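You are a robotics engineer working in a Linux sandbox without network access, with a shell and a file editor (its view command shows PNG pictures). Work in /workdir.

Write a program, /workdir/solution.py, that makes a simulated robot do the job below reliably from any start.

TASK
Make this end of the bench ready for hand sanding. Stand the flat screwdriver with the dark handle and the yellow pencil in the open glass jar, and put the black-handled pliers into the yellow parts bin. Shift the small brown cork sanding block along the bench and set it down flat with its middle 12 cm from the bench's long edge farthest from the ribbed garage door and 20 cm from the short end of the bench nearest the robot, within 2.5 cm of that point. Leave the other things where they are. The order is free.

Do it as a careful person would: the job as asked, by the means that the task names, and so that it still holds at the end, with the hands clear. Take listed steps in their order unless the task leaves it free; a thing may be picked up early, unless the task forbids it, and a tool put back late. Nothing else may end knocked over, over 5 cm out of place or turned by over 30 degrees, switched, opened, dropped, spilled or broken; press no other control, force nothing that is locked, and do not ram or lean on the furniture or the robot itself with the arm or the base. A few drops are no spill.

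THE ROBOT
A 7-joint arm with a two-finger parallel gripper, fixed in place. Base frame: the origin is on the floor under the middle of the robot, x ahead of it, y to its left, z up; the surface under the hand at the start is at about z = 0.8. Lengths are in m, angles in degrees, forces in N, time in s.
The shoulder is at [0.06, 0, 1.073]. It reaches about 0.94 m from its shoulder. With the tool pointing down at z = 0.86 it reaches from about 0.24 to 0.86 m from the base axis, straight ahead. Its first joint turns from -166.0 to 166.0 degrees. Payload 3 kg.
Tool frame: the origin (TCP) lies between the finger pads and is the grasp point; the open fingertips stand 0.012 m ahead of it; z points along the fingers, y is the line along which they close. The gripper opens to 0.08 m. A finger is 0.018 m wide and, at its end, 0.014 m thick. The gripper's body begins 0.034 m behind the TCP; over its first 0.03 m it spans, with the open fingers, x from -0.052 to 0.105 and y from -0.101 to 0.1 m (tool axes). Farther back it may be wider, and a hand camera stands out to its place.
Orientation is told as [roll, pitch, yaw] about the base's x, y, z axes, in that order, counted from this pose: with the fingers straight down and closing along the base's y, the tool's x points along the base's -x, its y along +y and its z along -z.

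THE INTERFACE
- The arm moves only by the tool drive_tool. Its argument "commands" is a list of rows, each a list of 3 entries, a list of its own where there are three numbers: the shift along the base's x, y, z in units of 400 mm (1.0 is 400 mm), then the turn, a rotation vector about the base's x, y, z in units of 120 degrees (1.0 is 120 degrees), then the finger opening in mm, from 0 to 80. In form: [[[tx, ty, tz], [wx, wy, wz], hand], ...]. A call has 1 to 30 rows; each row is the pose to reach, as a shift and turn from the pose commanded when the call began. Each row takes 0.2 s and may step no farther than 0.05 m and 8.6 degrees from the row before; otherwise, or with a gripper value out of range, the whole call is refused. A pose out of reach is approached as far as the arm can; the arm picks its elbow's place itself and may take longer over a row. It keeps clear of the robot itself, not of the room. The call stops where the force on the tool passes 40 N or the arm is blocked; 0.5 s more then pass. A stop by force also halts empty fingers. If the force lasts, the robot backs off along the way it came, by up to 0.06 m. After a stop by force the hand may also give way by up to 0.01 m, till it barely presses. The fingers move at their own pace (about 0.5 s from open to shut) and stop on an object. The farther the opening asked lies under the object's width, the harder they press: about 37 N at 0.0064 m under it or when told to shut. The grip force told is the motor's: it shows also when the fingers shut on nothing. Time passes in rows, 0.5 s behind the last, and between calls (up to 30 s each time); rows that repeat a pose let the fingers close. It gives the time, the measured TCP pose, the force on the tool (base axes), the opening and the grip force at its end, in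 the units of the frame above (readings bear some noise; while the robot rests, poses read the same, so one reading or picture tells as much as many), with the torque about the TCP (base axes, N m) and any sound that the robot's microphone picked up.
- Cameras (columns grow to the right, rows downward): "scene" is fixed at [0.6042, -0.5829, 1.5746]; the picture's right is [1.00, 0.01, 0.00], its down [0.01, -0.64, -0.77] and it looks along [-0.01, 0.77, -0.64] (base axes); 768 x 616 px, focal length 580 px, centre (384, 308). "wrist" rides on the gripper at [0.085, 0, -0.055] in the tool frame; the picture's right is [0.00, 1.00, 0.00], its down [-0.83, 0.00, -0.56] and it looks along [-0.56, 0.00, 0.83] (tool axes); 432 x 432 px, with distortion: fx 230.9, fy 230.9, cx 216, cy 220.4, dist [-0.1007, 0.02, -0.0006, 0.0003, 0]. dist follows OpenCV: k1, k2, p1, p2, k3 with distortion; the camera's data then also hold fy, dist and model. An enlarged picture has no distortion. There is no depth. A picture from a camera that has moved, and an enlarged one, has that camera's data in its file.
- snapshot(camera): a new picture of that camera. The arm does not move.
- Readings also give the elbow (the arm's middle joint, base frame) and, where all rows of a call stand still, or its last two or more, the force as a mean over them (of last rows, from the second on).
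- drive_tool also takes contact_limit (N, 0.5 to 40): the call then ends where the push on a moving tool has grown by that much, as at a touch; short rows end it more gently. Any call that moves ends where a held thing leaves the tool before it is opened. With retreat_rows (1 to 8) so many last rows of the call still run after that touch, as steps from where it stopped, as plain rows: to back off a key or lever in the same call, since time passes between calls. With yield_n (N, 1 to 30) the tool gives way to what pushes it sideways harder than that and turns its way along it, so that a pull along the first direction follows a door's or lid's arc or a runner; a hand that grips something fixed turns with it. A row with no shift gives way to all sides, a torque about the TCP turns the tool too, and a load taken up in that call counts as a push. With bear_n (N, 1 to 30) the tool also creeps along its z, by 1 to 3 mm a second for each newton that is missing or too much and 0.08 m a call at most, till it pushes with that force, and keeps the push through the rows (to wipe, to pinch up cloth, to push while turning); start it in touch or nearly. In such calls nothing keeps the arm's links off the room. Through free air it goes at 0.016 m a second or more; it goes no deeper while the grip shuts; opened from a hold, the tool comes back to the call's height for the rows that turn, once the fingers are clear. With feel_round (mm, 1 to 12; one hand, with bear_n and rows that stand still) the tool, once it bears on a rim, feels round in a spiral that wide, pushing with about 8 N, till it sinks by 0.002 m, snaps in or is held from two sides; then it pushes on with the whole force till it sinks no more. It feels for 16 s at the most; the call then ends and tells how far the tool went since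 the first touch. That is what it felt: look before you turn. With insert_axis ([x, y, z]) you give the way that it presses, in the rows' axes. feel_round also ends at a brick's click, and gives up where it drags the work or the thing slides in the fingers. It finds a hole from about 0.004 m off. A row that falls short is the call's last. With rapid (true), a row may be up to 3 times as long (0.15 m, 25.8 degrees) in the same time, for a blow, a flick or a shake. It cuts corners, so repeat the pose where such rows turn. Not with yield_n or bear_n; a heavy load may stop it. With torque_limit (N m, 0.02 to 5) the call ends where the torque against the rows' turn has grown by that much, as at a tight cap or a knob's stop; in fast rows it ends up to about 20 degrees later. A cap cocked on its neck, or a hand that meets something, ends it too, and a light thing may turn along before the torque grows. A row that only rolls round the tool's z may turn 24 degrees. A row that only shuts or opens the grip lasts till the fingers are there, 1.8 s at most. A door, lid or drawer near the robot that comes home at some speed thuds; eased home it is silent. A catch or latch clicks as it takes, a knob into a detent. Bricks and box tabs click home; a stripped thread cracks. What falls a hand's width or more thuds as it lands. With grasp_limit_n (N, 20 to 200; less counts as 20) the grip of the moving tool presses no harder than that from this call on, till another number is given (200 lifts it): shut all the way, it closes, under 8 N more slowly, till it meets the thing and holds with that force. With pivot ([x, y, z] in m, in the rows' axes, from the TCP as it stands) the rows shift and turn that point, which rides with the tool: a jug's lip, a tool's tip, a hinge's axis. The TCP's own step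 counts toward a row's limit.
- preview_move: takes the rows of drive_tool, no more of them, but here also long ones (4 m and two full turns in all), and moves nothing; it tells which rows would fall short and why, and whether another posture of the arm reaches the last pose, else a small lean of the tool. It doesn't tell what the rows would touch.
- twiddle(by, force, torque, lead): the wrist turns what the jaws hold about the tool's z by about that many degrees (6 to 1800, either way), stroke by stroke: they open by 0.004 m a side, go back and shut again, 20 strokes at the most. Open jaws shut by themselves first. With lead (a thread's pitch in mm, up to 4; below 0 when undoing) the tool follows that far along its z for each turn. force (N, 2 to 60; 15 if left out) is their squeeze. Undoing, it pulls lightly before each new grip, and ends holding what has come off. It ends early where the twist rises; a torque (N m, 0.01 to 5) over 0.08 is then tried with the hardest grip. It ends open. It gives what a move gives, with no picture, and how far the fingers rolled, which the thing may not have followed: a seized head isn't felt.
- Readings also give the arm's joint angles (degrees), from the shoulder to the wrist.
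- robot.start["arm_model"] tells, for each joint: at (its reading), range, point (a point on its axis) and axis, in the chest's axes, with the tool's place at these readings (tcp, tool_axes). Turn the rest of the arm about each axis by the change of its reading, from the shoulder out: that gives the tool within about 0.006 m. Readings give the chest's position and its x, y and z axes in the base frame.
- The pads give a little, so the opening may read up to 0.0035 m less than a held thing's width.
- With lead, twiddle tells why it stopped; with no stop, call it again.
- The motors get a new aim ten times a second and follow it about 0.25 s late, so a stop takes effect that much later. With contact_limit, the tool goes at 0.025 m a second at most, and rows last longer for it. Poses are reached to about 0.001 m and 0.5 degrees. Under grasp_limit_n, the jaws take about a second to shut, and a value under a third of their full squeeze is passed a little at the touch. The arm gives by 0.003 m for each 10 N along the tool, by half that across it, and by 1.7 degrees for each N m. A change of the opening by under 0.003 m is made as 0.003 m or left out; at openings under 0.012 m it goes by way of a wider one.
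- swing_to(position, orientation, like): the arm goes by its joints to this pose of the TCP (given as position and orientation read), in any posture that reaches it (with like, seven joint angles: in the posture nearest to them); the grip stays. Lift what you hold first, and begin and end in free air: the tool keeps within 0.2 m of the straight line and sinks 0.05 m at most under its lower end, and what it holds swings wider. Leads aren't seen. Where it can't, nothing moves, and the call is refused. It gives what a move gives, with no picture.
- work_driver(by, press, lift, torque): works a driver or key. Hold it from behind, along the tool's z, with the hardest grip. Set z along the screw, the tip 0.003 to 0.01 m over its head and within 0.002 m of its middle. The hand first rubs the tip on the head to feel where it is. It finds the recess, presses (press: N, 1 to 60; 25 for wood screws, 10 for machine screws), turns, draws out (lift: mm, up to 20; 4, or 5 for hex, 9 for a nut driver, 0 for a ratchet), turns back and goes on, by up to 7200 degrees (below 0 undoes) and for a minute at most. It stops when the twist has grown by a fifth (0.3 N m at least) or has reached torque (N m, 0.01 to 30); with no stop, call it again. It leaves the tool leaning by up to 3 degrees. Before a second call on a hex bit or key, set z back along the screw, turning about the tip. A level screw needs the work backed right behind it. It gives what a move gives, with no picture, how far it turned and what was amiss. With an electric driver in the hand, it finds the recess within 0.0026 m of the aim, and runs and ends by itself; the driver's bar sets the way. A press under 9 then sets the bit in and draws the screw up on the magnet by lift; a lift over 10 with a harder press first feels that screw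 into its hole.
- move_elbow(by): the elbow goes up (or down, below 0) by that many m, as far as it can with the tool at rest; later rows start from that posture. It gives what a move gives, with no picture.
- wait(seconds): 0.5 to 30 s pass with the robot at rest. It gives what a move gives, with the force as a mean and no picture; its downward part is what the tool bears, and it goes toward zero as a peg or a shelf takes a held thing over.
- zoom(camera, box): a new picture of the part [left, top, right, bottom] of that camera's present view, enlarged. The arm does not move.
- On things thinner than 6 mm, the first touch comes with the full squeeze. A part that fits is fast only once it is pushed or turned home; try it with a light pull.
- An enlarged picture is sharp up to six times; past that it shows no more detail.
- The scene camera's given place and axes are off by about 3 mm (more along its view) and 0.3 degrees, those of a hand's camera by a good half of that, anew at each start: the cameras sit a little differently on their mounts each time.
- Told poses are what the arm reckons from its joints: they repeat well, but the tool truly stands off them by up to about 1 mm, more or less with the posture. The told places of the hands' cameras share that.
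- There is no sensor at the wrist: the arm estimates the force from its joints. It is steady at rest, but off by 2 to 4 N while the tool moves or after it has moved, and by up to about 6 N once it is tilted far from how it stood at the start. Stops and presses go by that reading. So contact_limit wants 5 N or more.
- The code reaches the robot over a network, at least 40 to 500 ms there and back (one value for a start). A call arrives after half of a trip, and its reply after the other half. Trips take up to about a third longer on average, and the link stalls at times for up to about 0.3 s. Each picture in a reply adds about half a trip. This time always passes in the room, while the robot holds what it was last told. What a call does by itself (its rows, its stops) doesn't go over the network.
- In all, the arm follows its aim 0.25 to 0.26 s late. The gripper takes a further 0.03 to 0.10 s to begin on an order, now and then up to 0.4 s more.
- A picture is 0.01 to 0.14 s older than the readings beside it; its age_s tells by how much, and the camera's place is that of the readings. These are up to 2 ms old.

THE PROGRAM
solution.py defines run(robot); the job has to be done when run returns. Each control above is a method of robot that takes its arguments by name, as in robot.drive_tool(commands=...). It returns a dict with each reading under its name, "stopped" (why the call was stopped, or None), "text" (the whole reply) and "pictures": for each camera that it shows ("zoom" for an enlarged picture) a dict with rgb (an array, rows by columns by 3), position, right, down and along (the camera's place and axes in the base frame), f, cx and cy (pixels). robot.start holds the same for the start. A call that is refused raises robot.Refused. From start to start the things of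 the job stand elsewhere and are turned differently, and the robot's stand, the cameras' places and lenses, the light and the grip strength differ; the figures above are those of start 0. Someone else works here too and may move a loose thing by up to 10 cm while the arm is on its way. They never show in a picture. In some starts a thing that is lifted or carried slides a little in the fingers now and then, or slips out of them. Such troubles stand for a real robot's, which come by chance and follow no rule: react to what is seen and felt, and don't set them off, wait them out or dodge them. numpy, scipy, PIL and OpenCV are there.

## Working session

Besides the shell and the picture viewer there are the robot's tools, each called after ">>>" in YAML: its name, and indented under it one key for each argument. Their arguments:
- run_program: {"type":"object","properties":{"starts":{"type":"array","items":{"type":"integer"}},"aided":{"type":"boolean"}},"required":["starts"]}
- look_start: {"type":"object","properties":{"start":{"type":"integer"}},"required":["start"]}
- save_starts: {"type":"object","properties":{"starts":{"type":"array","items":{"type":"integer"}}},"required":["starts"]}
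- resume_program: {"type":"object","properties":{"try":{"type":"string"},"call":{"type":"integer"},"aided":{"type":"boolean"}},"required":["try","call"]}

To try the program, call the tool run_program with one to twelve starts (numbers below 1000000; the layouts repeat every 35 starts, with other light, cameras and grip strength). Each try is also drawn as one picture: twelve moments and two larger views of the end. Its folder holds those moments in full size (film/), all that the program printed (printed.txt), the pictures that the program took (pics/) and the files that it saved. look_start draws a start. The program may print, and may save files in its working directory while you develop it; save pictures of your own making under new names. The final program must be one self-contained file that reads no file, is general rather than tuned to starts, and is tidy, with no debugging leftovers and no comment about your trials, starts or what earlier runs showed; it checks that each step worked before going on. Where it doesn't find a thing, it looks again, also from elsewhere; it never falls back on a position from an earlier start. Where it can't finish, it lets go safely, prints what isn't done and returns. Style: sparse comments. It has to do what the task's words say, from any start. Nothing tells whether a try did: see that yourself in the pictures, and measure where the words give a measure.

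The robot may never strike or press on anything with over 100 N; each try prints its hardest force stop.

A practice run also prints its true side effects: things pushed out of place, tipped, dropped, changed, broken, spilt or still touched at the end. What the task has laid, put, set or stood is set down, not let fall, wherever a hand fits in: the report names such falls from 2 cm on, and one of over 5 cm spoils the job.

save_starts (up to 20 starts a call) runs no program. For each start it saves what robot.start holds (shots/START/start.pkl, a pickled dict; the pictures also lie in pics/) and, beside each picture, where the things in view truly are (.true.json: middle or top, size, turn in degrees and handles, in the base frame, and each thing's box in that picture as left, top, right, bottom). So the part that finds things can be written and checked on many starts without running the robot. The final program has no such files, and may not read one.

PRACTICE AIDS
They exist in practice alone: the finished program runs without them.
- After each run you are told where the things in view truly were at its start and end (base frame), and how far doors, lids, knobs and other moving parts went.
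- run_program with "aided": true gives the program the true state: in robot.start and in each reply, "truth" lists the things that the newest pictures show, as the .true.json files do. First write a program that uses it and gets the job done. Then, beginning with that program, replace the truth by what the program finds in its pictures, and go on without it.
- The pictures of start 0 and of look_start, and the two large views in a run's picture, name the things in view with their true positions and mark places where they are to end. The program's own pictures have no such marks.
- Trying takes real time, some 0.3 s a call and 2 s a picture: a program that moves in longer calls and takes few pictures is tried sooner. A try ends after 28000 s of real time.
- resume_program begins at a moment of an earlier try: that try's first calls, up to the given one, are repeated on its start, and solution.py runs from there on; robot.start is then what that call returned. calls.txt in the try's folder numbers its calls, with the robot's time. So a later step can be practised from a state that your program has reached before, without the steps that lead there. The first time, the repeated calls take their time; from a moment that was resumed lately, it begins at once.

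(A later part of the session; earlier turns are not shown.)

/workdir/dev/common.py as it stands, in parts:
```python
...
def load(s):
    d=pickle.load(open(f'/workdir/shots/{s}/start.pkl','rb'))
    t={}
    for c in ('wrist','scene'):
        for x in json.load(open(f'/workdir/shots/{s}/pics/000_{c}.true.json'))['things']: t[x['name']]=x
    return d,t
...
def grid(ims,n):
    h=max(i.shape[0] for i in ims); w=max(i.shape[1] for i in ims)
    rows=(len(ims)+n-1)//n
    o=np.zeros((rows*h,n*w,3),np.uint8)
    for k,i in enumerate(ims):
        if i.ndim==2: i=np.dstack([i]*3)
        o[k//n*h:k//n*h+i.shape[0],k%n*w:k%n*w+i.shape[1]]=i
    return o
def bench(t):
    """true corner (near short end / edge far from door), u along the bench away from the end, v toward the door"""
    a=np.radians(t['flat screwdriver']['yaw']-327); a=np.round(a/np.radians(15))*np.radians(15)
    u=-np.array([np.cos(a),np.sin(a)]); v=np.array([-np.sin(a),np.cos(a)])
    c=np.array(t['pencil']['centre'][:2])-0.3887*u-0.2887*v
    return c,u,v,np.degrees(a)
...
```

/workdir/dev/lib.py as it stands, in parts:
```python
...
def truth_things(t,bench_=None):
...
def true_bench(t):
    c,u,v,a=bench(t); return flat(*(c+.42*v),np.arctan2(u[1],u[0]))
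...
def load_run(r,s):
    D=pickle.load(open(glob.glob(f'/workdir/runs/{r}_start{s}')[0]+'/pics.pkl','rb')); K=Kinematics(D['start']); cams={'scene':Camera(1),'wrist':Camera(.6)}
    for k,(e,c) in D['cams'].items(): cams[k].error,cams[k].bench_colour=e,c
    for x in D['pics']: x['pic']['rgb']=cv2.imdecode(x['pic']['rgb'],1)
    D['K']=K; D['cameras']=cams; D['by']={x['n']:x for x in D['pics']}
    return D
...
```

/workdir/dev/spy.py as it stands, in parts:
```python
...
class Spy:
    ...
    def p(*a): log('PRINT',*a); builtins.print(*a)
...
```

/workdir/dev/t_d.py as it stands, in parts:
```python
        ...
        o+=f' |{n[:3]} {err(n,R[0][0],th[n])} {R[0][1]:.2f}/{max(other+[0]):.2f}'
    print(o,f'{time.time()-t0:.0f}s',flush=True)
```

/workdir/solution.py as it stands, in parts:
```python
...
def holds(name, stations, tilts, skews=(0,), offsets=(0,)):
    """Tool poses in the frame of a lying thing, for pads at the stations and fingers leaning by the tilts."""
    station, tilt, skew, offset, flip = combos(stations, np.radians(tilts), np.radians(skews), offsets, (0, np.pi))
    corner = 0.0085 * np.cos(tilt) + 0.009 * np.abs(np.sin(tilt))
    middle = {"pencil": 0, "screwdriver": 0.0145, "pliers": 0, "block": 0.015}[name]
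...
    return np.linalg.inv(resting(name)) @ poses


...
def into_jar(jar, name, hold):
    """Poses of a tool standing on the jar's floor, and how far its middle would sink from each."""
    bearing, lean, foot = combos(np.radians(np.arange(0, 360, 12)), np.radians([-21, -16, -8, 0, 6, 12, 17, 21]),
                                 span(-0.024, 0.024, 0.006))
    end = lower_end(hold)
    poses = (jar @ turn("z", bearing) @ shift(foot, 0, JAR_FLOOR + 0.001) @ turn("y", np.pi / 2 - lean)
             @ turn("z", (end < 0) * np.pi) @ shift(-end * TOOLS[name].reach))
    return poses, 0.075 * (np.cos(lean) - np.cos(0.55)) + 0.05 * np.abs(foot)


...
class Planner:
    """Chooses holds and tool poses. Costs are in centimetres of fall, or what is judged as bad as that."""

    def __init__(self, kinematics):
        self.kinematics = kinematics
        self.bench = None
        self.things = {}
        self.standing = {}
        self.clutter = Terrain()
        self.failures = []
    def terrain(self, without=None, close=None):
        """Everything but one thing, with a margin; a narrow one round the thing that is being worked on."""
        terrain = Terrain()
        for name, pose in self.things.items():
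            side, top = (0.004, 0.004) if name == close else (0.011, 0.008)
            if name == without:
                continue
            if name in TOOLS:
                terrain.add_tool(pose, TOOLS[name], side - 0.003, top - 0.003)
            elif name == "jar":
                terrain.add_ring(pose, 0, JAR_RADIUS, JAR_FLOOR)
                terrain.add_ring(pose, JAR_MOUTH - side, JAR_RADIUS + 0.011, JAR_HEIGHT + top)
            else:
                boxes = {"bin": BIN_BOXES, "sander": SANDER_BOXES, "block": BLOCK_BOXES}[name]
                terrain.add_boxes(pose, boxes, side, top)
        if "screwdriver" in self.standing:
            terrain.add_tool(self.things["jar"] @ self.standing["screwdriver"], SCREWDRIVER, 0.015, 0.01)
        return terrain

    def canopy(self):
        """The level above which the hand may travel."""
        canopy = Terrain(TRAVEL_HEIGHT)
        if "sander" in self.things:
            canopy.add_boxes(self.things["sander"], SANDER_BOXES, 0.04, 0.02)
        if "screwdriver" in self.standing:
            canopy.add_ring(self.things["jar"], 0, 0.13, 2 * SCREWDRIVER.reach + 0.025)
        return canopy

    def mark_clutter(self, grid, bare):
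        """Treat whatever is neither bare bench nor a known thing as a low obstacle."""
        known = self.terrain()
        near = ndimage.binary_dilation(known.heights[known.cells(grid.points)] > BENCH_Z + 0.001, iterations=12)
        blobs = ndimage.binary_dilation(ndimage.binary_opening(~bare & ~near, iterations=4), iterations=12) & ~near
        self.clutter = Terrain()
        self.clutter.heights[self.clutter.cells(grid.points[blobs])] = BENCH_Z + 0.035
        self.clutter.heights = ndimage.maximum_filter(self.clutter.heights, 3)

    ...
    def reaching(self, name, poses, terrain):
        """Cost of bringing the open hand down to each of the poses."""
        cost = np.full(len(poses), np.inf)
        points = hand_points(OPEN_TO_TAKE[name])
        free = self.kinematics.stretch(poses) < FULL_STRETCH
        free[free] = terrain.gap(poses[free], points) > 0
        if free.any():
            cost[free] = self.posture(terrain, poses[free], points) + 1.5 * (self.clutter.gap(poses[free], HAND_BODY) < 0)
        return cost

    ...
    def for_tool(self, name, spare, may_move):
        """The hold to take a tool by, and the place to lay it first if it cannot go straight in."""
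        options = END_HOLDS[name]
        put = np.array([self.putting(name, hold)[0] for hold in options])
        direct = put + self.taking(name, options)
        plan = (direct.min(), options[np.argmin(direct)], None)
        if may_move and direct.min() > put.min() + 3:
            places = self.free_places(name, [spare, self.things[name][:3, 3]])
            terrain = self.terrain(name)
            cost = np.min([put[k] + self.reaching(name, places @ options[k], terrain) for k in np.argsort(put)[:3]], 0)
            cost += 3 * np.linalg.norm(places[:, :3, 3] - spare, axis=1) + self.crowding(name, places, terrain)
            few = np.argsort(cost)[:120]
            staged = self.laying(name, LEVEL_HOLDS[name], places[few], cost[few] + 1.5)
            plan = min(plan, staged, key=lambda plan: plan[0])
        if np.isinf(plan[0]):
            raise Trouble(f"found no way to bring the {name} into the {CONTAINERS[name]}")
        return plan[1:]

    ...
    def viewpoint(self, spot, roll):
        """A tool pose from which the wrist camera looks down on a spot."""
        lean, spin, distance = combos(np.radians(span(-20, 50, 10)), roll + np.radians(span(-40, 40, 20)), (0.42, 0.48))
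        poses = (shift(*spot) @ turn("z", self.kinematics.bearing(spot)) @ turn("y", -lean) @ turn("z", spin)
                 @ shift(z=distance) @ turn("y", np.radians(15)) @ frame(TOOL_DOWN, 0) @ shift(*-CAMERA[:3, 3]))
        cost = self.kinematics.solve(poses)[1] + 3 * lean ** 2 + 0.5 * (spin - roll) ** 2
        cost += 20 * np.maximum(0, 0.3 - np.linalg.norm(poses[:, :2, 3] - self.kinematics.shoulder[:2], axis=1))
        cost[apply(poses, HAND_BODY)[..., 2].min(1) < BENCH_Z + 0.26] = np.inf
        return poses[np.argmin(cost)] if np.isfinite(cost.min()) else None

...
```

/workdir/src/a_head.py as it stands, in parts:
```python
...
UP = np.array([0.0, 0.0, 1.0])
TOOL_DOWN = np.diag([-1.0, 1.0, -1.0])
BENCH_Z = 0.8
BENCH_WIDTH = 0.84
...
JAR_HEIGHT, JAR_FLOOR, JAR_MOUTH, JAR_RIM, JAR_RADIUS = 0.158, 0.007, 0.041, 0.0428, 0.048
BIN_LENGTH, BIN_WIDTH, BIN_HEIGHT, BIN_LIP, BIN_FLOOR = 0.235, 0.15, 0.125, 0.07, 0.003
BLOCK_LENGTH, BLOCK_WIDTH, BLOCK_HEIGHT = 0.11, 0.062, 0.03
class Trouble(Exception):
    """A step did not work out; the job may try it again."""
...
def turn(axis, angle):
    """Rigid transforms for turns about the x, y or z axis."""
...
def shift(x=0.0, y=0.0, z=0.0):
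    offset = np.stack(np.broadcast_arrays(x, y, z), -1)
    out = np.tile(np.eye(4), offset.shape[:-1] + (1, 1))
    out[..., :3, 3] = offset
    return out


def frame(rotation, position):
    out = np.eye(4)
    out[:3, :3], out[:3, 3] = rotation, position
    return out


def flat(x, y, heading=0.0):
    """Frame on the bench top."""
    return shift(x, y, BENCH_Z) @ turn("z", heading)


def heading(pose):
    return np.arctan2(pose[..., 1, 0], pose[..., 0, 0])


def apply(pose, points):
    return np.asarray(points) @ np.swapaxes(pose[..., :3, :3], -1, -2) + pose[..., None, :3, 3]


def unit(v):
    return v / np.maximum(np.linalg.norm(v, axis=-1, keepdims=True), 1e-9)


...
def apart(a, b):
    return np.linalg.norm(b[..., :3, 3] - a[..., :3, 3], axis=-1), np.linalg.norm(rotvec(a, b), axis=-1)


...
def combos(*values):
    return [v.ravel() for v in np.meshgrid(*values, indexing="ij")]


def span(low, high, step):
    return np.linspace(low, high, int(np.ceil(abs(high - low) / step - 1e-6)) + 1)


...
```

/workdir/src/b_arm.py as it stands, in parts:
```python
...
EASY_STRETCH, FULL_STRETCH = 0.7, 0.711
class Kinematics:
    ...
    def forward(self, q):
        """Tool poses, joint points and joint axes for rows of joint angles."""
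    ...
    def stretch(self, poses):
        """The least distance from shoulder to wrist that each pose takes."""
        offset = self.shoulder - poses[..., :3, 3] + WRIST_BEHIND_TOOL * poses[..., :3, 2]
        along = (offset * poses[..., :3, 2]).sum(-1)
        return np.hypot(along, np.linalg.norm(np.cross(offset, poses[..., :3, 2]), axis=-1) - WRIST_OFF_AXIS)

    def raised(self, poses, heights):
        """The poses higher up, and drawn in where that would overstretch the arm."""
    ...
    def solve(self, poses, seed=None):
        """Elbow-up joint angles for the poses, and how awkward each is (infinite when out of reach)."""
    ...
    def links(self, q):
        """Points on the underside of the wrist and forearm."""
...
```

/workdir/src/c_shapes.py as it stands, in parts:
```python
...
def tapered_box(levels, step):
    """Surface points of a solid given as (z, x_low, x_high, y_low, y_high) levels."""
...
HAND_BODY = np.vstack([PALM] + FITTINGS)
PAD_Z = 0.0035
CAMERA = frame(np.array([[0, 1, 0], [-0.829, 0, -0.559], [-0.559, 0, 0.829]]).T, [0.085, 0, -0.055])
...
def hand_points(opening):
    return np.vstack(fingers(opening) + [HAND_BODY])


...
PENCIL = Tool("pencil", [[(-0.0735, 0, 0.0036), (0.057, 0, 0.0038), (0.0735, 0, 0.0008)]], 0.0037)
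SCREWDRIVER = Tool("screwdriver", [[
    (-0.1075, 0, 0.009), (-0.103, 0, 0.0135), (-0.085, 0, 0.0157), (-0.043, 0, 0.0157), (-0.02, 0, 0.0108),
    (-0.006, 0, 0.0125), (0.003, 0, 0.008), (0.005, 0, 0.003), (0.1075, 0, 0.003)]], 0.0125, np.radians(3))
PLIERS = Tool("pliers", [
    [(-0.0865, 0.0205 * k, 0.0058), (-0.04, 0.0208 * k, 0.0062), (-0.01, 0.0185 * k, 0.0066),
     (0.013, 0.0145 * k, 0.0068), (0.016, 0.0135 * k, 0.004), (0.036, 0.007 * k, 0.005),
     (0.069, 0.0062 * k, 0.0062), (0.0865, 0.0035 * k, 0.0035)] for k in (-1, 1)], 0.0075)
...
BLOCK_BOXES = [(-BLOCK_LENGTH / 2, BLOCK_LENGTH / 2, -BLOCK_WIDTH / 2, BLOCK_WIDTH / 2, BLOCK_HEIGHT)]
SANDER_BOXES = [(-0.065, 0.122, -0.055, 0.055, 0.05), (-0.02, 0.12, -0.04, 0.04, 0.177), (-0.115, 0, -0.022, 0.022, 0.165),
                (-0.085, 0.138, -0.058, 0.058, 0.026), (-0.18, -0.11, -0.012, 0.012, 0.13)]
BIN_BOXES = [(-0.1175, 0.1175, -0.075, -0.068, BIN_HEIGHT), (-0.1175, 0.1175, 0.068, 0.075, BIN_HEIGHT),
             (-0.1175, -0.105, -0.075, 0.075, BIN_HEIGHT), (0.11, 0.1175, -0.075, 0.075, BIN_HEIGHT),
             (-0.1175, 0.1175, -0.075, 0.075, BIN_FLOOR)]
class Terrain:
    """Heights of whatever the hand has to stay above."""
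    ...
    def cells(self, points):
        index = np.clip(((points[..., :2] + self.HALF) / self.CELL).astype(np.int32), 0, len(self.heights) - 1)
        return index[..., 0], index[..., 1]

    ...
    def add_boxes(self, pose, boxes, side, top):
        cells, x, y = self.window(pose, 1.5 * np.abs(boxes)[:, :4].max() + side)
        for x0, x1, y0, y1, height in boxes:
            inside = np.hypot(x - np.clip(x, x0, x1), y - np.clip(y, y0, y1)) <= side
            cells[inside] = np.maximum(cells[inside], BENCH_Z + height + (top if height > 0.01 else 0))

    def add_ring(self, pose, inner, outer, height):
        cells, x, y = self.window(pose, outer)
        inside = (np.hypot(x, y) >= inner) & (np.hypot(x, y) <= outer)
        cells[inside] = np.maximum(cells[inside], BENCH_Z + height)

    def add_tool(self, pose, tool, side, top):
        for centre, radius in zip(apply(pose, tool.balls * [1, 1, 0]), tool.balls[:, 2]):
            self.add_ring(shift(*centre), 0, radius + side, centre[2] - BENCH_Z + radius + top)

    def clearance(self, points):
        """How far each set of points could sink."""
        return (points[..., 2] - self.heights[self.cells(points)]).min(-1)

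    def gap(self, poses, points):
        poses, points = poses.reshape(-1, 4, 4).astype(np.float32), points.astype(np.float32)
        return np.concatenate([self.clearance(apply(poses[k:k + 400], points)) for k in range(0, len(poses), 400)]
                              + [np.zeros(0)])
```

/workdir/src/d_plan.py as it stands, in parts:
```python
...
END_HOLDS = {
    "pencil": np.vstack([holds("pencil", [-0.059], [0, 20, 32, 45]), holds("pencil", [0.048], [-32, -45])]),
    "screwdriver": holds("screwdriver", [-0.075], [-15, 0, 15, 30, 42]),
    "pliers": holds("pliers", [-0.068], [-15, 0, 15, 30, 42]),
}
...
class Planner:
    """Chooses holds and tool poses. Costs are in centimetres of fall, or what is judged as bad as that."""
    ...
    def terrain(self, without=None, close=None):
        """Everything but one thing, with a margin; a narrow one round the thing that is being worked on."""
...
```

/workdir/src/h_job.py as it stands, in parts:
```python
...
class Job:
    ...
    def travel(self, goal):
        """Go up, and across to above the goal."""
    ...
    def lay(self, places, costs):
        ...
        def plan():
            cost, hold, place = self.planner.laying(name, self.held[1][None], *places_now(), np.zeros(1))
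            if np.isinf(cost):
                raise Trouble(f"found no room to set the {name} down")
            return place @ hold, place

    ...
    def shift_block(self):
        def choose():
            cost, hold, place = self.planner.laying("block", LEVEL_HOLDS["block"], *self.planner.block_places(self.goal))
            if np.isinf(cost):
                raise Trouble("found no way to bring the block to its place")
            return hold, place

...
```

```bash
cd /workdir/dev && cat > t_r.py <<'E'
from lib import *
np.set_printoptions(linewidth=200,precision=1,suppress=True)
D=load_run('011',51); K=D['K']; pl=Planner(K); pl.bench=D['bench']
for n in (116,124):
    pl.things.clear(); pl.things.update(D['by'][n]['things']); P=pl.things['screwdriver']@END_HOLDS['screwdriver']; ter=pl.terrain(close='screwdriver')
    q,c=K.solve(P); print(ter.gap(P,hand_points(.052))*1000,c,ter.clearance(K.links(q))*1000,sep='\n'); print(np.degrees(q[:4]))
    H=hand_points(.052); W=apply(P[3],H); g=W[:,2]-ter.heights[ter.cells(W)]; print(H[g<0][:3]*1000)
E
python t_r.py
```

```text
[  4.    4.    6.    6.   -6.9  -6.9 -11.3 -11.3 -15.5 -15.5]
[inf 0.5 inf 0.1 inf 0.  1.  0.  0.8 0. ]
[130.5 140.8 145.8 145.8 134.9 134.9 130.7 130.8 117.4 117.4]
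[[ -76.3   18.5   40.   155.   -21.1    0.9 -209. ]
 [ -25.3   13.1    5.   150.2   59.9    7.8  -90.9]
 [ -40.7   12.8   12.6  149.2   -8.8   18.5 -209. ]
 [ -26.5   12.4   -0.   149.3   -0.    18.3  -37.8]]
[]
[-29.4 -29.4  -9.3  -9.3 -23.1 -23.1 -20.6 -20.6 -23.2 -23.2]
[inf 0.5 inf 0.1 inf 0.  1.  0.  0.8 0. ]
[130.5 139.5 145.8 145.8 135.  135.  130.8 130.8 117.3 117.3]
[[ -73.    19.    38.4  153.5  -19.6    1.4 -209. ]
 [ -25.4   14.     5.5  149.1   57.2    7.7  -87.7]
 [ -38.4   13.8   11.3  147.5   -8.1   19.2 -209. ]
 [ -25.6   13.4   -0.   147.6   -0.    19.   -37. ]]
[[ -9.5  39.9 -10.7]
 [ -9.5  44.8 -10.7]
 [-10.   43.8 -16.3]]
```

```bash
cd /workdir && cat > src/d_plan.py <<'E'


# ---------------------------------------------------------------- planning

TOOLS = {tool.name: tool for tool in (PENCIL, SCREWDRIVER, PLIERS)}
CONTAINERS = {"pencil": "jar", "screwdriver": "jar", "pliers": "bin"}
HELD_WIDTHS = {"pencil": (0.003, 0.011), "screwdriver": (0.018, 0.036), "pliers": (0.018, 0.062), "block": (0.054, 0.074)}
OPEN_TO_TAKE = {"pencil": 0.026, "screwdriver": 0.05, "pliers": 0.076, "block": 0.08}
OPEN_TO_LEAVE = {"pencil": 0.014, "screwdriver": 0.046, "pliers": 0.066, "block": 0.08}
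TRAVEL_HEIGHT = 0.18
PIVOT = np.radians(7)


def body_points(name, grow=0.0):
    if name in TOOLS:
        return TOOLS[name].points(grow)
    x, y = BLOCK_LENGTH / 2 + grow, BLOCK_WIDTH / 2 + grow
    return tapered_box([(0, -x, x, -y, y), (BLOCK_HEIGHT, -x, x, -y, y)], 0.01)


def resting(name):
    return TOOLS[name].resting if name in TOOLS else np.eye(4)


def half_length(name):
    return TOOLS[name].reach if name in TOOLS else BLOCK_LENGTH / 2


def loaded_hand(name, hold):
    return np.vstack([hand_points(OPEN_TO_LEAVE[name]), apply(np.linalg.inv(hold), body_points(name))])


def holds(name, stations, tilts, skews=(0,), offsets=(0,)):
    """Tool poses in the frame of a lying thing, for pads at the stations and fingers leaning by the tilts."""
    station, tilt, skew, offset, flip = combos(stations, np.radians(tilts), np.radians(skews), offsets, (0, np.pi))
    corner = 0.0085 * np.cos(tilt) + 0.009 * np.abs(np.sin(tilt))
    middle = {"pencil": 0, "screwdriver": 0.0145, "pliers": 0, "block": 0.015}[name]
    pads = shift(station, offset, np.maximum(middle, corner + 0.001))
    poses = pads @ turn("z", skew) @ turn("y", -tilt) @ turn("z", flip) @ frame(TOOL_DOWN, PAD_Z * UP)
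    return np.linalg.inv(resting(name)) @ poses


# Holds by one end reach down into a container; holds near the middle carry a thing from place to place.
END_HOLDS = {
    "pencil": np.vstack([holds("pencil", [-0.059], [0, 20, 32, 45]), holds("pencil", [0.048], [-32, -45])]),
    "screwdriver": holds("screwdriver", [-0.075], [-15, 0, 15, 30, 42]),
    "pliers": holds("pliers", [-0.066], [0, 15, 30, 42]),
}
LEVEL_HOLDS = {
    "pencil": holds("pencil", [0, -0.03, 0.03, -0.055, 0.05], [0, -20, 20, -40, 40], [0, -20, 20]),
    "screwdriver": holds("screwdriver", [-0.045, -0.08, -0.012], [0, -20, 20, -40, 40], [0, -15, 15]),
    "pliers": np.vstack([holds("pliers", [-0.015, -0.04, -0.07], [0, -20, 20, -40, 40], [0, -10, 10]),
                         holds("pliers", [0.05], [0, -20, 20, -40, 40], [0, -15, 15], [0, -0.017, 0.017])]),
    "block": holds("block", [0, -0.022, 0.022, -0.042, 0.042], [0, -15, 15, -30, 30, -43, 43], [0, -9, 9, -16, 16]),
}


def pads_of(hold):
    return hold[:3, 3] + PAD_Z * hold[:3, 2]


def tilt_of(hold):
    return np.arctan2(hold[0, 2], -hold[2, 2])


def swung(hold, angle):
    """The hold after the thing has turned between the pads; a positive angle lowers its working end."""
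    return shift(*pads_of(hold)) @ turn("y", -angle) @ shift(*-pads_of(hold)) @ hold


def aligned(hold):
    """The hold after a tool has lined itself up between the closing pads."""
    x, y, z = pads_of(hold)
    return shift(x, 0, z) @ turn("z", np.arctan(hold[0, 1] / hold[1, 1])) @ shift(-x, -y, -z) @ hold


def easing(places, hold, tip, steeper, pivot):
    """Tool poses that set a thing's tip down and then lower the rest of it round the tip, to places @ hold.

    On the way the thing's slope lessens by steeper, and it turns between the pads by pivot."""
    lead = np.sign(tip) * PIVOT
    share = np.linspace(1, 0, 7).reshape((-1,) + (1,) * (places.ndim - 2))
    poses = places @ shift(tip) @ turn("y", share * (steeper + lead)) @ shift(-tip) @ swung(hold, share * (pivot + lead))
    return shift(z=0.008 * share ** 4) @ poses


def jar_places(name, hold):
    """Poses of a tool standing on the jar's floor, and how far its middle would sink from each."""
    bearing, lean, foot = combos(np.radians(np.arange(0, 360, 12)), np.radians([-21, -16, -8, 0, 6, 12, 17, 21]),
                                 span(-0.024, 0.024, 0.006))
    end = -np.sign(hold[0, 3])
    poses = (turn("z", bearing) @ shift(foot, 0, JAR_FLOOR + 0.001) @ turn("y", np.pi / 2 - lean)
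             @ turn("z", (end < 0) * np.pi) @ shift(-end * TOOLS[name].reach))
    return poses, 0.075 * (np.cos(lean) - np.cos(0.55)) + 0.05 * np.abs(foot)


def bin_places():
    """Poses of the pliers with the nose on the bin's floor, their slopes, and how far their middle would sink."""
    bearing, slope, x, y, roll = combos(np.radians(np.arange(0, 360, 15)),
                                        np.radians([27, 30, 33, 37, 42, 48, 55, 62, 70]),
                                        span(-0.08, 0.08, 0.02), span(-0.04, 0.04, 0.02), np.radians([-32, -16, 0, 16, 32]))
    noses = shift(x, y, BIN_FLOOR + 0.003) @ turn("z", bearing)
    poses = noses @ turn("y", slope) @ turn("x", roll) @ shift(-PLIERS.reach)
    handles = np.abs(apply(noses, [(-0.16, 0, 0)])[:, 0, :2]) + 0.02
    leaning = np.clip((handles - [BIN_LENGTH / 2, BIN_WIDTH / 2]).max(1), 0, 0.08)
    return poses, slope, poses[:, 2, 3] + 0.05 * np.hypot(*poses[:, :2, 3].T) + 0.015 * np.abs(roll) + 0.3 * leaning


def cheapest(cost, extra):
    """The least of cost + extra(indices), and its index; extra is worked out only while it can matter."""
    best, order = (np.inf, None), np.argsort(cost)
    for batch in np.split(order, np.arange(200, len(order), 200))[:15]:
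        if not len(batch) or cost[batch[0]] >= best[0] - 0.2:
            break
        total = cost[batch] + extra(batch)
        best = least(best, (total.min(), batch[np.argmin(total)]))
    return best


def least(*plans):
    return min(plans, key=lambda plan: plan[0])


class Planner:
    """Chooses holds and tool poses. Costs are in centimetres of fall, or what is judged as bad as that."""

    def __init__(self, kinematics):
        self.kinematics = kinematics
        self.bench = None
        self.things = {}
        self.standing = {}
        self.clutter = Terrain()
        self.failures = []
        self.margin = 0.011

    def terrain(self, without=None, close=None):
        """Everything but one thing, with a margin; a narrow one round the thing that is being worked on."""
        terrain = Terrain()
        for name, pose in self.things.items():
            side, top = (0.004, 0.004) if name == close else (self.margin, 0.7 * self.margin)
            if name == without:
                continue
            if name in TOOLS:
                terrain.add_tool(pose, TOOLS[name], 0.4 * side, 0.4 * top)
            elif name == "block":
                terrain.add_boxes(pose, BLOCK_BOXES, 0.4 * side, 0.4 * top)
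            elif name == "jar":
                terrain.add_ring(pose, 0, JAR_RADIUS, JAR_FLOOR)
                terrain.add_ring(pose, JAR_MOUTH - side, JAR_RADIUS + self.margin, JAR_HEIGHT + top)
            else:
                terrain.add_boxes(pose, BIN_BOXES if name == "bin" else SANDER_BOXES, side, top)
        if "screwdriver" in self.standing:
            terrain.add_tool(self.things["jar"] @ self.standing["screwdriver"], SCREWDRIVER, self.margin, 0.01)
        return terrain

    def canopy(self):
        """The level above which the hand may travel."""
        canopy = Terrain(TRAVEL_HEIGHT)
        if "sander" in self.things:
            canopy.add_boxes(self.things["sander"], SANDER_BOXES, 0.04, 0.03)
        if "screwdriver" in self.standing:
            canopy.add_ring(self.things["jar"], 0, 0.13, 2 * SCREWDRIVER.reach + 0.025)
        return canopy

    def mark_clutter(self, grid, bare):
        """Treat whatever is neither bare bench nor a known thing as a low obstacle."""
        known = self.terrain()
        near = ndimage.binary_dilation(known.heights[known.cells(grid.points)] > BENCH_Z + 0.001, iterations=14)
        blobs = ndimage.binary_dilation(ndimage.binary_opening(~bare & ~near, iterations=4), iterations=12) & ~near
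        self.clutter = Terrain()
        self.clutter.heights[self.clutter.cells(grid.points[blobs])] = BENCH_Z + 0.035
        self.clutter.heights = ndimage.maximum_filter(self.clutter.heights, 3)

    def on_bench(self, points, margin):
        local = apply(np.linalg.inv(self.bench), points)
        return (local[..., 0] > margin) & (np.abs(local[..., 1]) < BENCH_WIDTH / 2 - margin)

    def fits(self, terrain, poses, points):
        """Which of the tool poses are within reach and clear of everything."""
        free = (self.kinematics.stretch(poses) < FULL_STRETCH) & (poses[:, 2, 2] < -0.1)
        for some in (points[::9], points):
            free[free] = terrain.gap(poses[free], some) > 0
        return free

    def posture(self, terrain, poses, points):
        """Cost of the arm's posture at the poses, and on the way up from them to travel height."""
        q, cost = self.kinematics.solve(poses)
        cost[terrain.clearance(self.kinematics.links(q)) < 0.012] = np.inf
        from_column = np.linalg.norm(apply(poses, HAND_BODY[::5])[..., :2] - self.kinematics.shoulder[:2], axis=-1)
        cost += np.where(from_column.min(1) < 0.14, np.inf, 20 * np.maximum(0, 0.2 - from_column.min(1)))
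        good = np.isfinite(cost)
        if good.any():
            lift = np.maximum(0, -self.canopy().gap(poses[good], points))
            top = self.kinematics.raised(poses[good], lift)
            drawn = np.linalg.norm((top - poses[good])[:, :2, 3], axis=1)
            way = self.kinematics.raised(poses[good][drawn > 0], span(0.15, 1, 0.15)[:, None] * lift[drawn > 0])
            drawn[drawn > 0] += np.where(terrain.gap(way, points).reshape(len(way), -1).min(0) < 0, np.inf, 0)
            cost[good] = np.maximum(cost[good], self.kinematics.solve(top, q[good])[1]) + 10 * drawn
        for failure in self.failures:
            distance, angle = apart(failure, poses)
            cost += 2.5 * ((distance < 0.03) & (angle < 0.25))
        return cost

    def reaching(self, name, poses, terrain):
        """Cost of bringing the open hand down to each of the poses."""
        cost = np.full(len(poses), np.inf)
        points = hand_points(OPEN_TO_TAKE[name])
        free = self.fits(terrain, poses, points)
        if free.any():
            cost[free] = self.posture(terrain, poses[free], points) + 1.5 * (self.clutter.gap(poses[free], HAND_BODY) < 0)
        return cost

    def taking(self, name, options):
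        return self.reaching(name, self.things[name] @ options, self.terrain(close=name))

    def into_jar(self, name, hold):
        """Cost and last stretch of the way that stands a tool in the jar, as deep as the hand allows."""
        terrain = self.terrain(name, "jar")
        poses, settle = jar_places(name, hold)
        poses, cost = self.things["jar"] @ poses, 100 * settle
        if name == "screwdriver" and "pencil" in self.standing:
            pencil = apply(self.things["jar"] @ self.standing["pencil"], body_points("pencil"))
            handle = apply(poses, [(-0.02, 0, 0)])[:, 0]
            cost += 60 * np.maximum(0, 0.035 - np.linalg.norm((handle - pencil[pencil[:, 2].argmax()])[:, :2], axis=1))
        tools = shift(z=-0.004) @ poses @ hold
        gap = np.maximum(0, -terrain.gap(tools, hand_points(OPEN_TO_LEAVE[name])))
        tools = shift(z=gap) @ tools
        fits = (gap < 0.045) & (self.kinematics.stretch(tools) < FULL_STRETCH) & (tools[:, 2, 2] < -0.1)
        fits[fits] = terrain.gap(shift(z=0.012) @ poses[fits], body_points(name, 0.003)) > 0
        cost, k = cheapest(np.where(fits, cost + 150 * gap, np.inf),
                           lambda some: self.posture(terrain, tools[some], loaded_hand(name, hold)))
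        return cost, None if k is None else shift(z=[0.016, 0]) @ tools[k]

    def into_bin(self, hold, hang):
        """Cost and last stretch of the way that lays the pliers in the bin; they sag at slopes under hang."""
        terrain, hand = self.terrain("pliers", "bin"), hand_points(OPEN_TO_LEAVE["pliers"])
        body = body_points("pliers", 0.003)[::3]
        places, slopes, settle = bin_places()
        places = self.things["bin"] @ places
        steeper = np.maximum(PIVOT, hang - slopes)
        best = (np.inf, None)
        for sag, pivot in zip(*combos(np.radians([0, 20, 40]), np.radians([7, 22, 37, 55]))) if hang else [(0, PIVOT)]:
            first, last = swung(hold, sag), swung(hold, sag - pivot)
            cost = 100 * settle + sag + 0.3 * pivot
            k = np.flatnonzero((cost < best[0]) & ((sag == 0) | (steeper > PIVOT)))
            k = k[self.fits(terrain, places[k] @ last, hand)]
            k = k[terrain.gap(shift(z=0.012) @ places[k], body) > 0]
            ways = easing(places[k], last, PLIERS.reach, steeper[k], pivot)
            fits = terrain.gap(shift(z=0.004) @ ways[0] @ np.linalg.inv(first), body) > 0
            for poses in ways[:-1:2]:
                fits[fits] = self.fits(terrain, poses[fits], hand)
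            total, at = cheapest(np.where(fits, cost[k], np.inf), lambda some: np.maximum(
                self.posture(terrain, ways[0, some], loaded_hand("pliers", first)),
                self.posture(terrain, ways[-1, some], hand)))
            if total < best[0]:
                best = (total, ways[:, at])
        return best

    def putting(self, name, hold, hang=0.0):
        return self.into_bin(hold, hang) if name == "pliers" else self.into_jar(name, hold)

    def free_places(self, name, around):
        """Poses on the bench, round the given points, at which the thing could lie, and the cost of each."""
        x, y, angle = combos(span(-0.12, 0.12, 0.04), span(-0.12, 0.12, 0.04), np.radians(np.arange(0, 360, 20)))
        poses = np.vstack([flat(point[0] + x, point[1] + y, angle) for point in around])
        near, far = (body_points(name, grow)[::3] * [1, 1, 0] + 0.0015 * UP for grow in (0.012, 0.035))
        terrain = self.terrain(name)
        poses = poses[self.on_bench(apply(poses, near), 0.025).all(1) & (terrain.gap(poses, near) > 0)]
        cost = 4 * (self.clutter.gap(poses, near) < 0) + (terrain.gap(poses, far) < 0)
        return poses @ resting(name), cost + 3 * np.linalg.norm(poses[:, :3, 3] - around[0], axis=1)

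    def carrying(self, name, places, place_cost):
        """Moving a thing level to one of the places: cost, hold and place."""
        options, terrain = LEVEL_HOLDS[name], self.terrain(name)
        skew, tilt, station, offset = np.abs(options[:, (0, 0, 0, 1), (1, 2, 3, 3)]).T
        take_cost = self.taking(name, options) + 6 * skew + 0.5 * tilt + 15 * station + 80 * offset
        best = (np.inf, None, None)
        for k in np.argsort(take_cost):
            if not len(places) or take_cost[k] + np.min(place_cost) >= best[0] - 0.05:
                break
            hold = aligned(options[k]) if name in TOOLS else options[k]
            total = take_cost[k] + place_cost + self.reaching(name, places @ hold, terrain)
            best = least(best, (total.min(), options[k], places[np.argmin(total)]))
        return best

    def laying(self, name, taken, hold, places, cost):
        """Cost, last stretch of the way, and place for laying down a thing that may have sagged since it was taken."""
        terrain, hand = self.terrain(), hand_points(OPEN_TO_TAKE[name])
        level = shift(pads_of(hold)[0] - pads_of(taken)[0]) @ taken
        sag = tilt_of(hold) - tilt_of(taken)
        if abs(sag) > PIVOT:
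            ways = easing(places, level, np.sign(sag) * half_length(name), sag, sag)
        else:
            ways = shift(z=[[0.02], [0]]) @ places @ level
        fits = terrain.gap(shift(z=0.005) @ places, body_points(name)) > 0
        for poses in ways:
            fits[fits] = self.fits(terrain, shift(z=0.003) @ poses[fits], hand)
        total, k = cheapest(np.where(fits, cost, np.inf), lambda some: np.maximum(
            self.posture(terrain, ways[0, some], hand), self.posture(terrain, ways[-1, some], hand)))
        if k is None or np.isinf(total):
            raise Trouble(f"found no room to set the {name} down")
        return np.vstack([ways[:, k], shift(z=[-0.008]) @ ways[-1, k]]), places[k]

    def for_tool(self, name, spare, may_move):
        """The hold to take a tool by, and the places to lay it first if it cannot go straight in."""
        options = END_HOLDS[name]
        put = np.array([self.putting(name, hold)[0] for hold in options])
        direct = put + self.taking(name, options)
        plan = (direct.min(), options[np.argmin(direct)], None)
        if may_move and direct.min() > put.min() + 3:
            places, cost = self.free_places(name, [spare, self.things[name][:3, 3]])
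            terrain = self.terrain(name)
            cost += np.min([put[k] + self.reaching(name, places @ options[k], terrain) for k in np.argsort(put)[:4]], 0)
            few = np.argsort(cost)[:200]
            total, hold, _ = self.carrying(name, places[few], cost[few] + 1.5)
            plan = least(plan, (total, hold, (places[few], cost[few])))
        if np.isinf(plan[0]):
            raise Trouble(f"found no way to bring the {name} into the {CONTAINERS[name]}")
        return plan[1:]

    def for_block(self, goal):
        """The hold to take the block by, and its poses at the goal; it had best lie along the bench."""
        angle = np.radians(np.arange(0, 360, 15))
        places = flat(*goal[:2], heading(self.bench) + angle)
        free = self.terrain("block").gap(shift(z=0.001) @ places, body_points("block")) > 0
        places, cost = places[free], 0.3 * np.abs(np.sin(angle[free]))
        total, hold, _ = self.carrying("block", places, cost)
        if np.isinf(total):
            raise Trouble("found no way to bring the block to its place")
        return hold, (places, cost)

    def viewpoint(self, spot, roll):
        """A tool pose from which the wrist camera looks down on a spot."""
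        lean, spin, distance = combos(np.radians(span(-20, 50, 10)), roll + np.radians(span(-40, 40, 20)), (0.42, 0.48))
        poses = (shift(*spot) @ turn("z", self.kinematics.bearing(spot)) @ turn("y", -lean) @ turn("z", spin)
                 @ shift(z=distance) @ turn("y", np.radians(15)) @ frame(TOOL_DOWN, 0) @ shift(*-CAMERA[:3, 3]))
        cost = self.kinematics.solve(poses)[1] + 3 * lean ** 2 + 0.5 * (spin - roll) ** 2
        cost += 20 * np.maximum(0, 0.3 - np.linalg.norm(poses[:, :2, 3] - self.kinematics.shoulder[:2], axis=1))
        cost[apply(poses, HAND_BODY)[..., 2].min(1) < BENCH_Z + 0.26] = np.inf
        return poses[np.argmin(cost)] if np.isfinite(cost.min()) else None

    def route(self, start, joints, goal, points):
        """Poses up from the start and across, at travel height, to above the goal."""
        canopy = self.canopy()

        def lifted(poses, seeds):
            for _ in range(2):
                poses = self.kinematics.raised(poses, np.maximum(0, -canopy.gap(poses, points)))
            q, cost = self.kinematics.solve(poses, seeds)
            low_links = np.maximum(0, -0.015 - canopy.clearance(self.kinematics.links(q)))
            return self.kinematics.raised(poses, low_links), q, cost

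        ends, q, _ = lifted(np.array([start, goal]), np.vstack([joints, self.kinematics.solve(goal[None])[0]]))
        t = np.linspace(0, 1, int(np.abs(q[1] - q[0]).max() / 0.12 + apart(*ends)[0] / 0.08) + 2)[:, None]
        seeds = q[0] + t * (q[1] - q[0])
        by_joints = self.kinematics.forward(seeds)[0]
        by_joints[[0, -1]] = ends
        straight = by_joints.copy()
        straight[:, :3, 3] = ends[0, :3, 3] + t * (ends[1, :3, 3] - ends[0, :3, 3])
        offset = straight[:, :2, 3] - self.kinematics.shoulder[:2]
        radius = np.linalg.norm(offset, axis=1, keepdims=True)
        straight[:, :2, 3] += unit(offset) * np.maximum(0, min(radius[0, 0], radius[-1, 0], 0.38) - radius)
        path, _, cost = lifted(straight, seeds)
        if np.isinf(cost[1:-1]).any():
            path = lifted(by_joints, seeds)[0]
        heights = path[:, 2, 3]
        path[1:-1] = self.kinematics.raised(path, ndimage.maximum_filter1d(heights, 3) - heights)[1:-1]
        return path, q[1]
E
cat > dev/t_plan.py <<'E'
from lib import *
import time,sys
deg=np.degrees
def hs(h): return f'{h[0,3]*1000:.0f}/{deg(tilt_of(h)):.0f}{"F" if h[0,0]>0 else "B"}'
def slope(p,h): return -deg(np.arcsin((p@np.linalg.inv(h))[2,0]))
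for s in eval(sys.argv[1]):
    d,t=load(s); K=Kinematics(d); pl=Planner(K); pl.things.update(truth_things(t,bench(t))); pl.bench=true_bench(t); o=f'{s:2d} '; t0=time.time()
    goal=apply(pl.bench,[(.2,.3,0)])[0]
    for name in ('pencil','pliers','screwdriver'):
        try:
            h,places=pl.for_tool(name,goal,True); st=''
            if places is not None:
                h0=aligned(h); pl.things.pop(name); pl.things[name]=pl.laying(name,h0,h0,*places)[1]; h,places=pl.for_tool(name,goal,True); st=f'S({hs(h0)})' if places is None else 'STAGE AGAIN'
            pl.things.pop(name); c,w=pl.putting(name,h)
            o+=f'|{name[:3]} {st} {hs(h)} {c:.1f}'
            if name!='pliers': pl.standing[name]=np.linalg.inv(pl.things['jar'])@w[-1]@np.linalg.inv(h)
            else:
                o+=f' z{(w[-1][2,3]-.8)*1000:.0f}'
                for a in (25,55,80):
                    c,w=pl.putting(name,swung(h,np.radians(a)),np.radians(a)); o+=f' [{a}: {c:.1f}'+(f' z{(w[-1][2,3]-.8)*1000:.0f}]' if w is not None else ']')
        except Trouble as e: o+=f'| {name} FAIL'; pl.things.pop(name,0)
    try: o+='|block '+hs(pl.for_block(goal)[0])
    except Trouble: o+='|block FAIL'
    print(o,f'{time.time()-t0:.0f}s',flush=True)
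E
cd dev;  (python t_plan.py "range(0,35,2)" > /tmp/p0.txt & python t_plan.py "range(1,35,2)" > /tmp/p1.txt; wait); sort -n /tmp/p0.txt /tmp/p1.txt | cut -d'|' -f1,3,5; grep -c FAIL /tmp/p?.txt
```

```text
 0 |pli S(51/-20B) -68/30B 8.0 z137 [25: 9.1 z154] [55: 7.5 z126] [80: 9.8 z137]|block 0/0F 13s
 1 |pli S(-15/0B) -68/30B 8.9 z146 [25: 9.9 z154] [55: 11.9 z137] [80: 11.5 z146]|block -1/15F 12s
 2 |pli S(-15/0F) -68/42F 7.0 z116 [25: 7.5 z116] [55: 7.9 z126] [80: 8.3 z126]|block 0/0F 17s
 3 |pli S(-15/0F) -68/30B 7.8 z126 [25: 9.0 z137] [55: 8.1 z126] [80: 9.9 z136]|block 1/-15B 14s
 4 |pli  -68/42F 5.7 z97 [25: 6.9 z116] [55: 7.2 z115] [80: 7.7 z126]|block 43/-15F 16s
 5 |pli  -67/15F 6.5 z114 [25: 5.8 z96] [55: 5.9 z96] [80: 7.5 z114]|block 0/0F 12s
 6 |pli S(51/-20B) -67/15B 7.4 z125 [25: 8.4 z136] [55: 6.6 z104] [80: 9.9 z125]|block 0/0F 15s
 7 |pli S(-16/20F) -67/15B 6.5 z114 [25: 7.9 z125] [55: 6.2 z96] [80: 8.1 z114]|block -1/15F 14s
 8 |pli  -68/42F 5.4 z97 [25: 5.7 z97] [55: 6.6 z106] [80: 7.1 z116]|block 0/0F 17s
 9 |pli S(-15/0F) -68/30B 10.5 z153 [25: inf] [55: inf] [80: 12.1 z154]|block 0/0F 12s
10 |pli  -66/0B 8.2 z134 [25: 8.3 z134] [55: 9.1 z135] [80: 9.9 z145]|block 1/-15F 12s
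11 |pli  -68/42F 5.4 z97 [25: 5.7 z97] [55: 7.0 z106] [80: 7.3 z116]|block 0/0B 17s
12 |pli  -67/15F 6.5 z114 [25: 7.7 z125] [55: 7.9 z125] [80: 8.9 z125]|block 0/0F 12s
13 |pli  -67/15B 6.6 z114 [25: 8.0 z136] [55: 6.5 z104] [80: 9.1 z125]|block 0/0F 14s
14 |pli  -66/0B 8.1 z134 [25: 6.6 z113] [55: 6.4 z103] [80: 6.9 z103]|block 0/0F 14s
15 |pli S(-15/0F) -67/15F 6.6 z114 [25: 7.7 z125] [55: 7.9 z125] [80: 9.0 z125]|block -1/15F 16s
16 |pli S(-71/20B) -67/15B 7.8 z125 [25: 8.8 z145] [55: 6.7 z104] [80: 10.4 z136]|block -1/15F 17s
17 |pli S(-14/-20F) -68/42F 6.2 z97 [25: 6.5 z116] [55: 7.0 z116] [80: 7.5 z127]|block 0/0F 20s
18 |pli S(-15/0F) -67/15B 6.8 z114 [25: 8.0 z125] [55: 6.4 z96] [80: 8.5 z114]|block -1/15F 15s
19 |pli  -68/30F 6.1 z105 [25: 6.9 z115] [55: 7.0 z116] [80: 7.5 z115]|block 0/0F 11s
20 |pli  -67/15F 6.5 z114 [25: 7.7 z125] [55: 7.2 z115] [80: 8.8 z125]|block 0/0B 13s
21 |pli  -68/30F 7.7 z126 [25: 8.7 z137] [55: 8.4 z126] [80: 9.3 z137]|block -1/15F 11s
22 |pli  -68/42F 5.4 z97 [25: 5.6 z97] [55: 6.4 z106] [80: 6.8 z116]|block 0/0F 18s
23 |pli  -68/42F 5.7 z97 [25: 5.6 z97] [55: 6.4 z106] [80: 6.9 z116]|block 0/0F 13s
24 |pli  -67/15B 6.6 z114 [25: 8.2 z136] [55: 6.5 z104] [80: 9.1 z125]|block 0/0B 9s
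25 |pli S(-14/-20B) -67/15B 8.1 z136 [25: 8.7 z145] [55: 6.8 z104] [80: 10.6 z136]|block 0/0F 13s
26 |pli S(50/0B) -67/15B 7.3 z125 [25: 8.0 z125] [55: 9.1 z136] [80: 9.4 z136]|block 1/-15F 17s
27 |pli S(50/0F) -67/15B 8.2 z125 [25: 8.8 z145] [55: 6.7 z104] [80: 10.4 z136]|block 0/0F 14s
28 |pli  -68/30F 8.0 z126 [25: 8.9 z137] [55: 8.4 z126] [80: 9.6 z126]|block -1/15F 10s
29 |pli S(-15/0F) -68/42F 5.6 z97 [25: 6.7 z116] [55: 7.4 z126] [80: 8.6 z137]|block 1/-15B 22s
30 |pli  -68/42F 5.4 z97 [25: 5.6 z97] [55: 6.2 z106] [80: 6.8 z116]|block 0/0F 18s
31 |pli  -68/30F 6.0 z105 [25: 6.7 z115] [55: 7.0 z115] [80: 8.4 z126]|block 44/-30F 16s
32 |pli S(-14/-20B) -67/15B 6.9 z114 [25: 7.9 z125] [55: 8.3 z125] [80: 9.0 z125]|block -1/15F 14s
33 |pli  -68/42F 5.6 z97 [25: 5.6 z97] [55: 6.7 z106] [80: 6.9 z116]|block 2/-30F 11s
34 |pli  -67/15B 6.9 z114 [25: 7.8 z125] [55: 8.0 z125] [80: 8.8 z125]|block 43/-15F 15s
/tmp/p0.txt:0
/tmp/p1.txt:0
```

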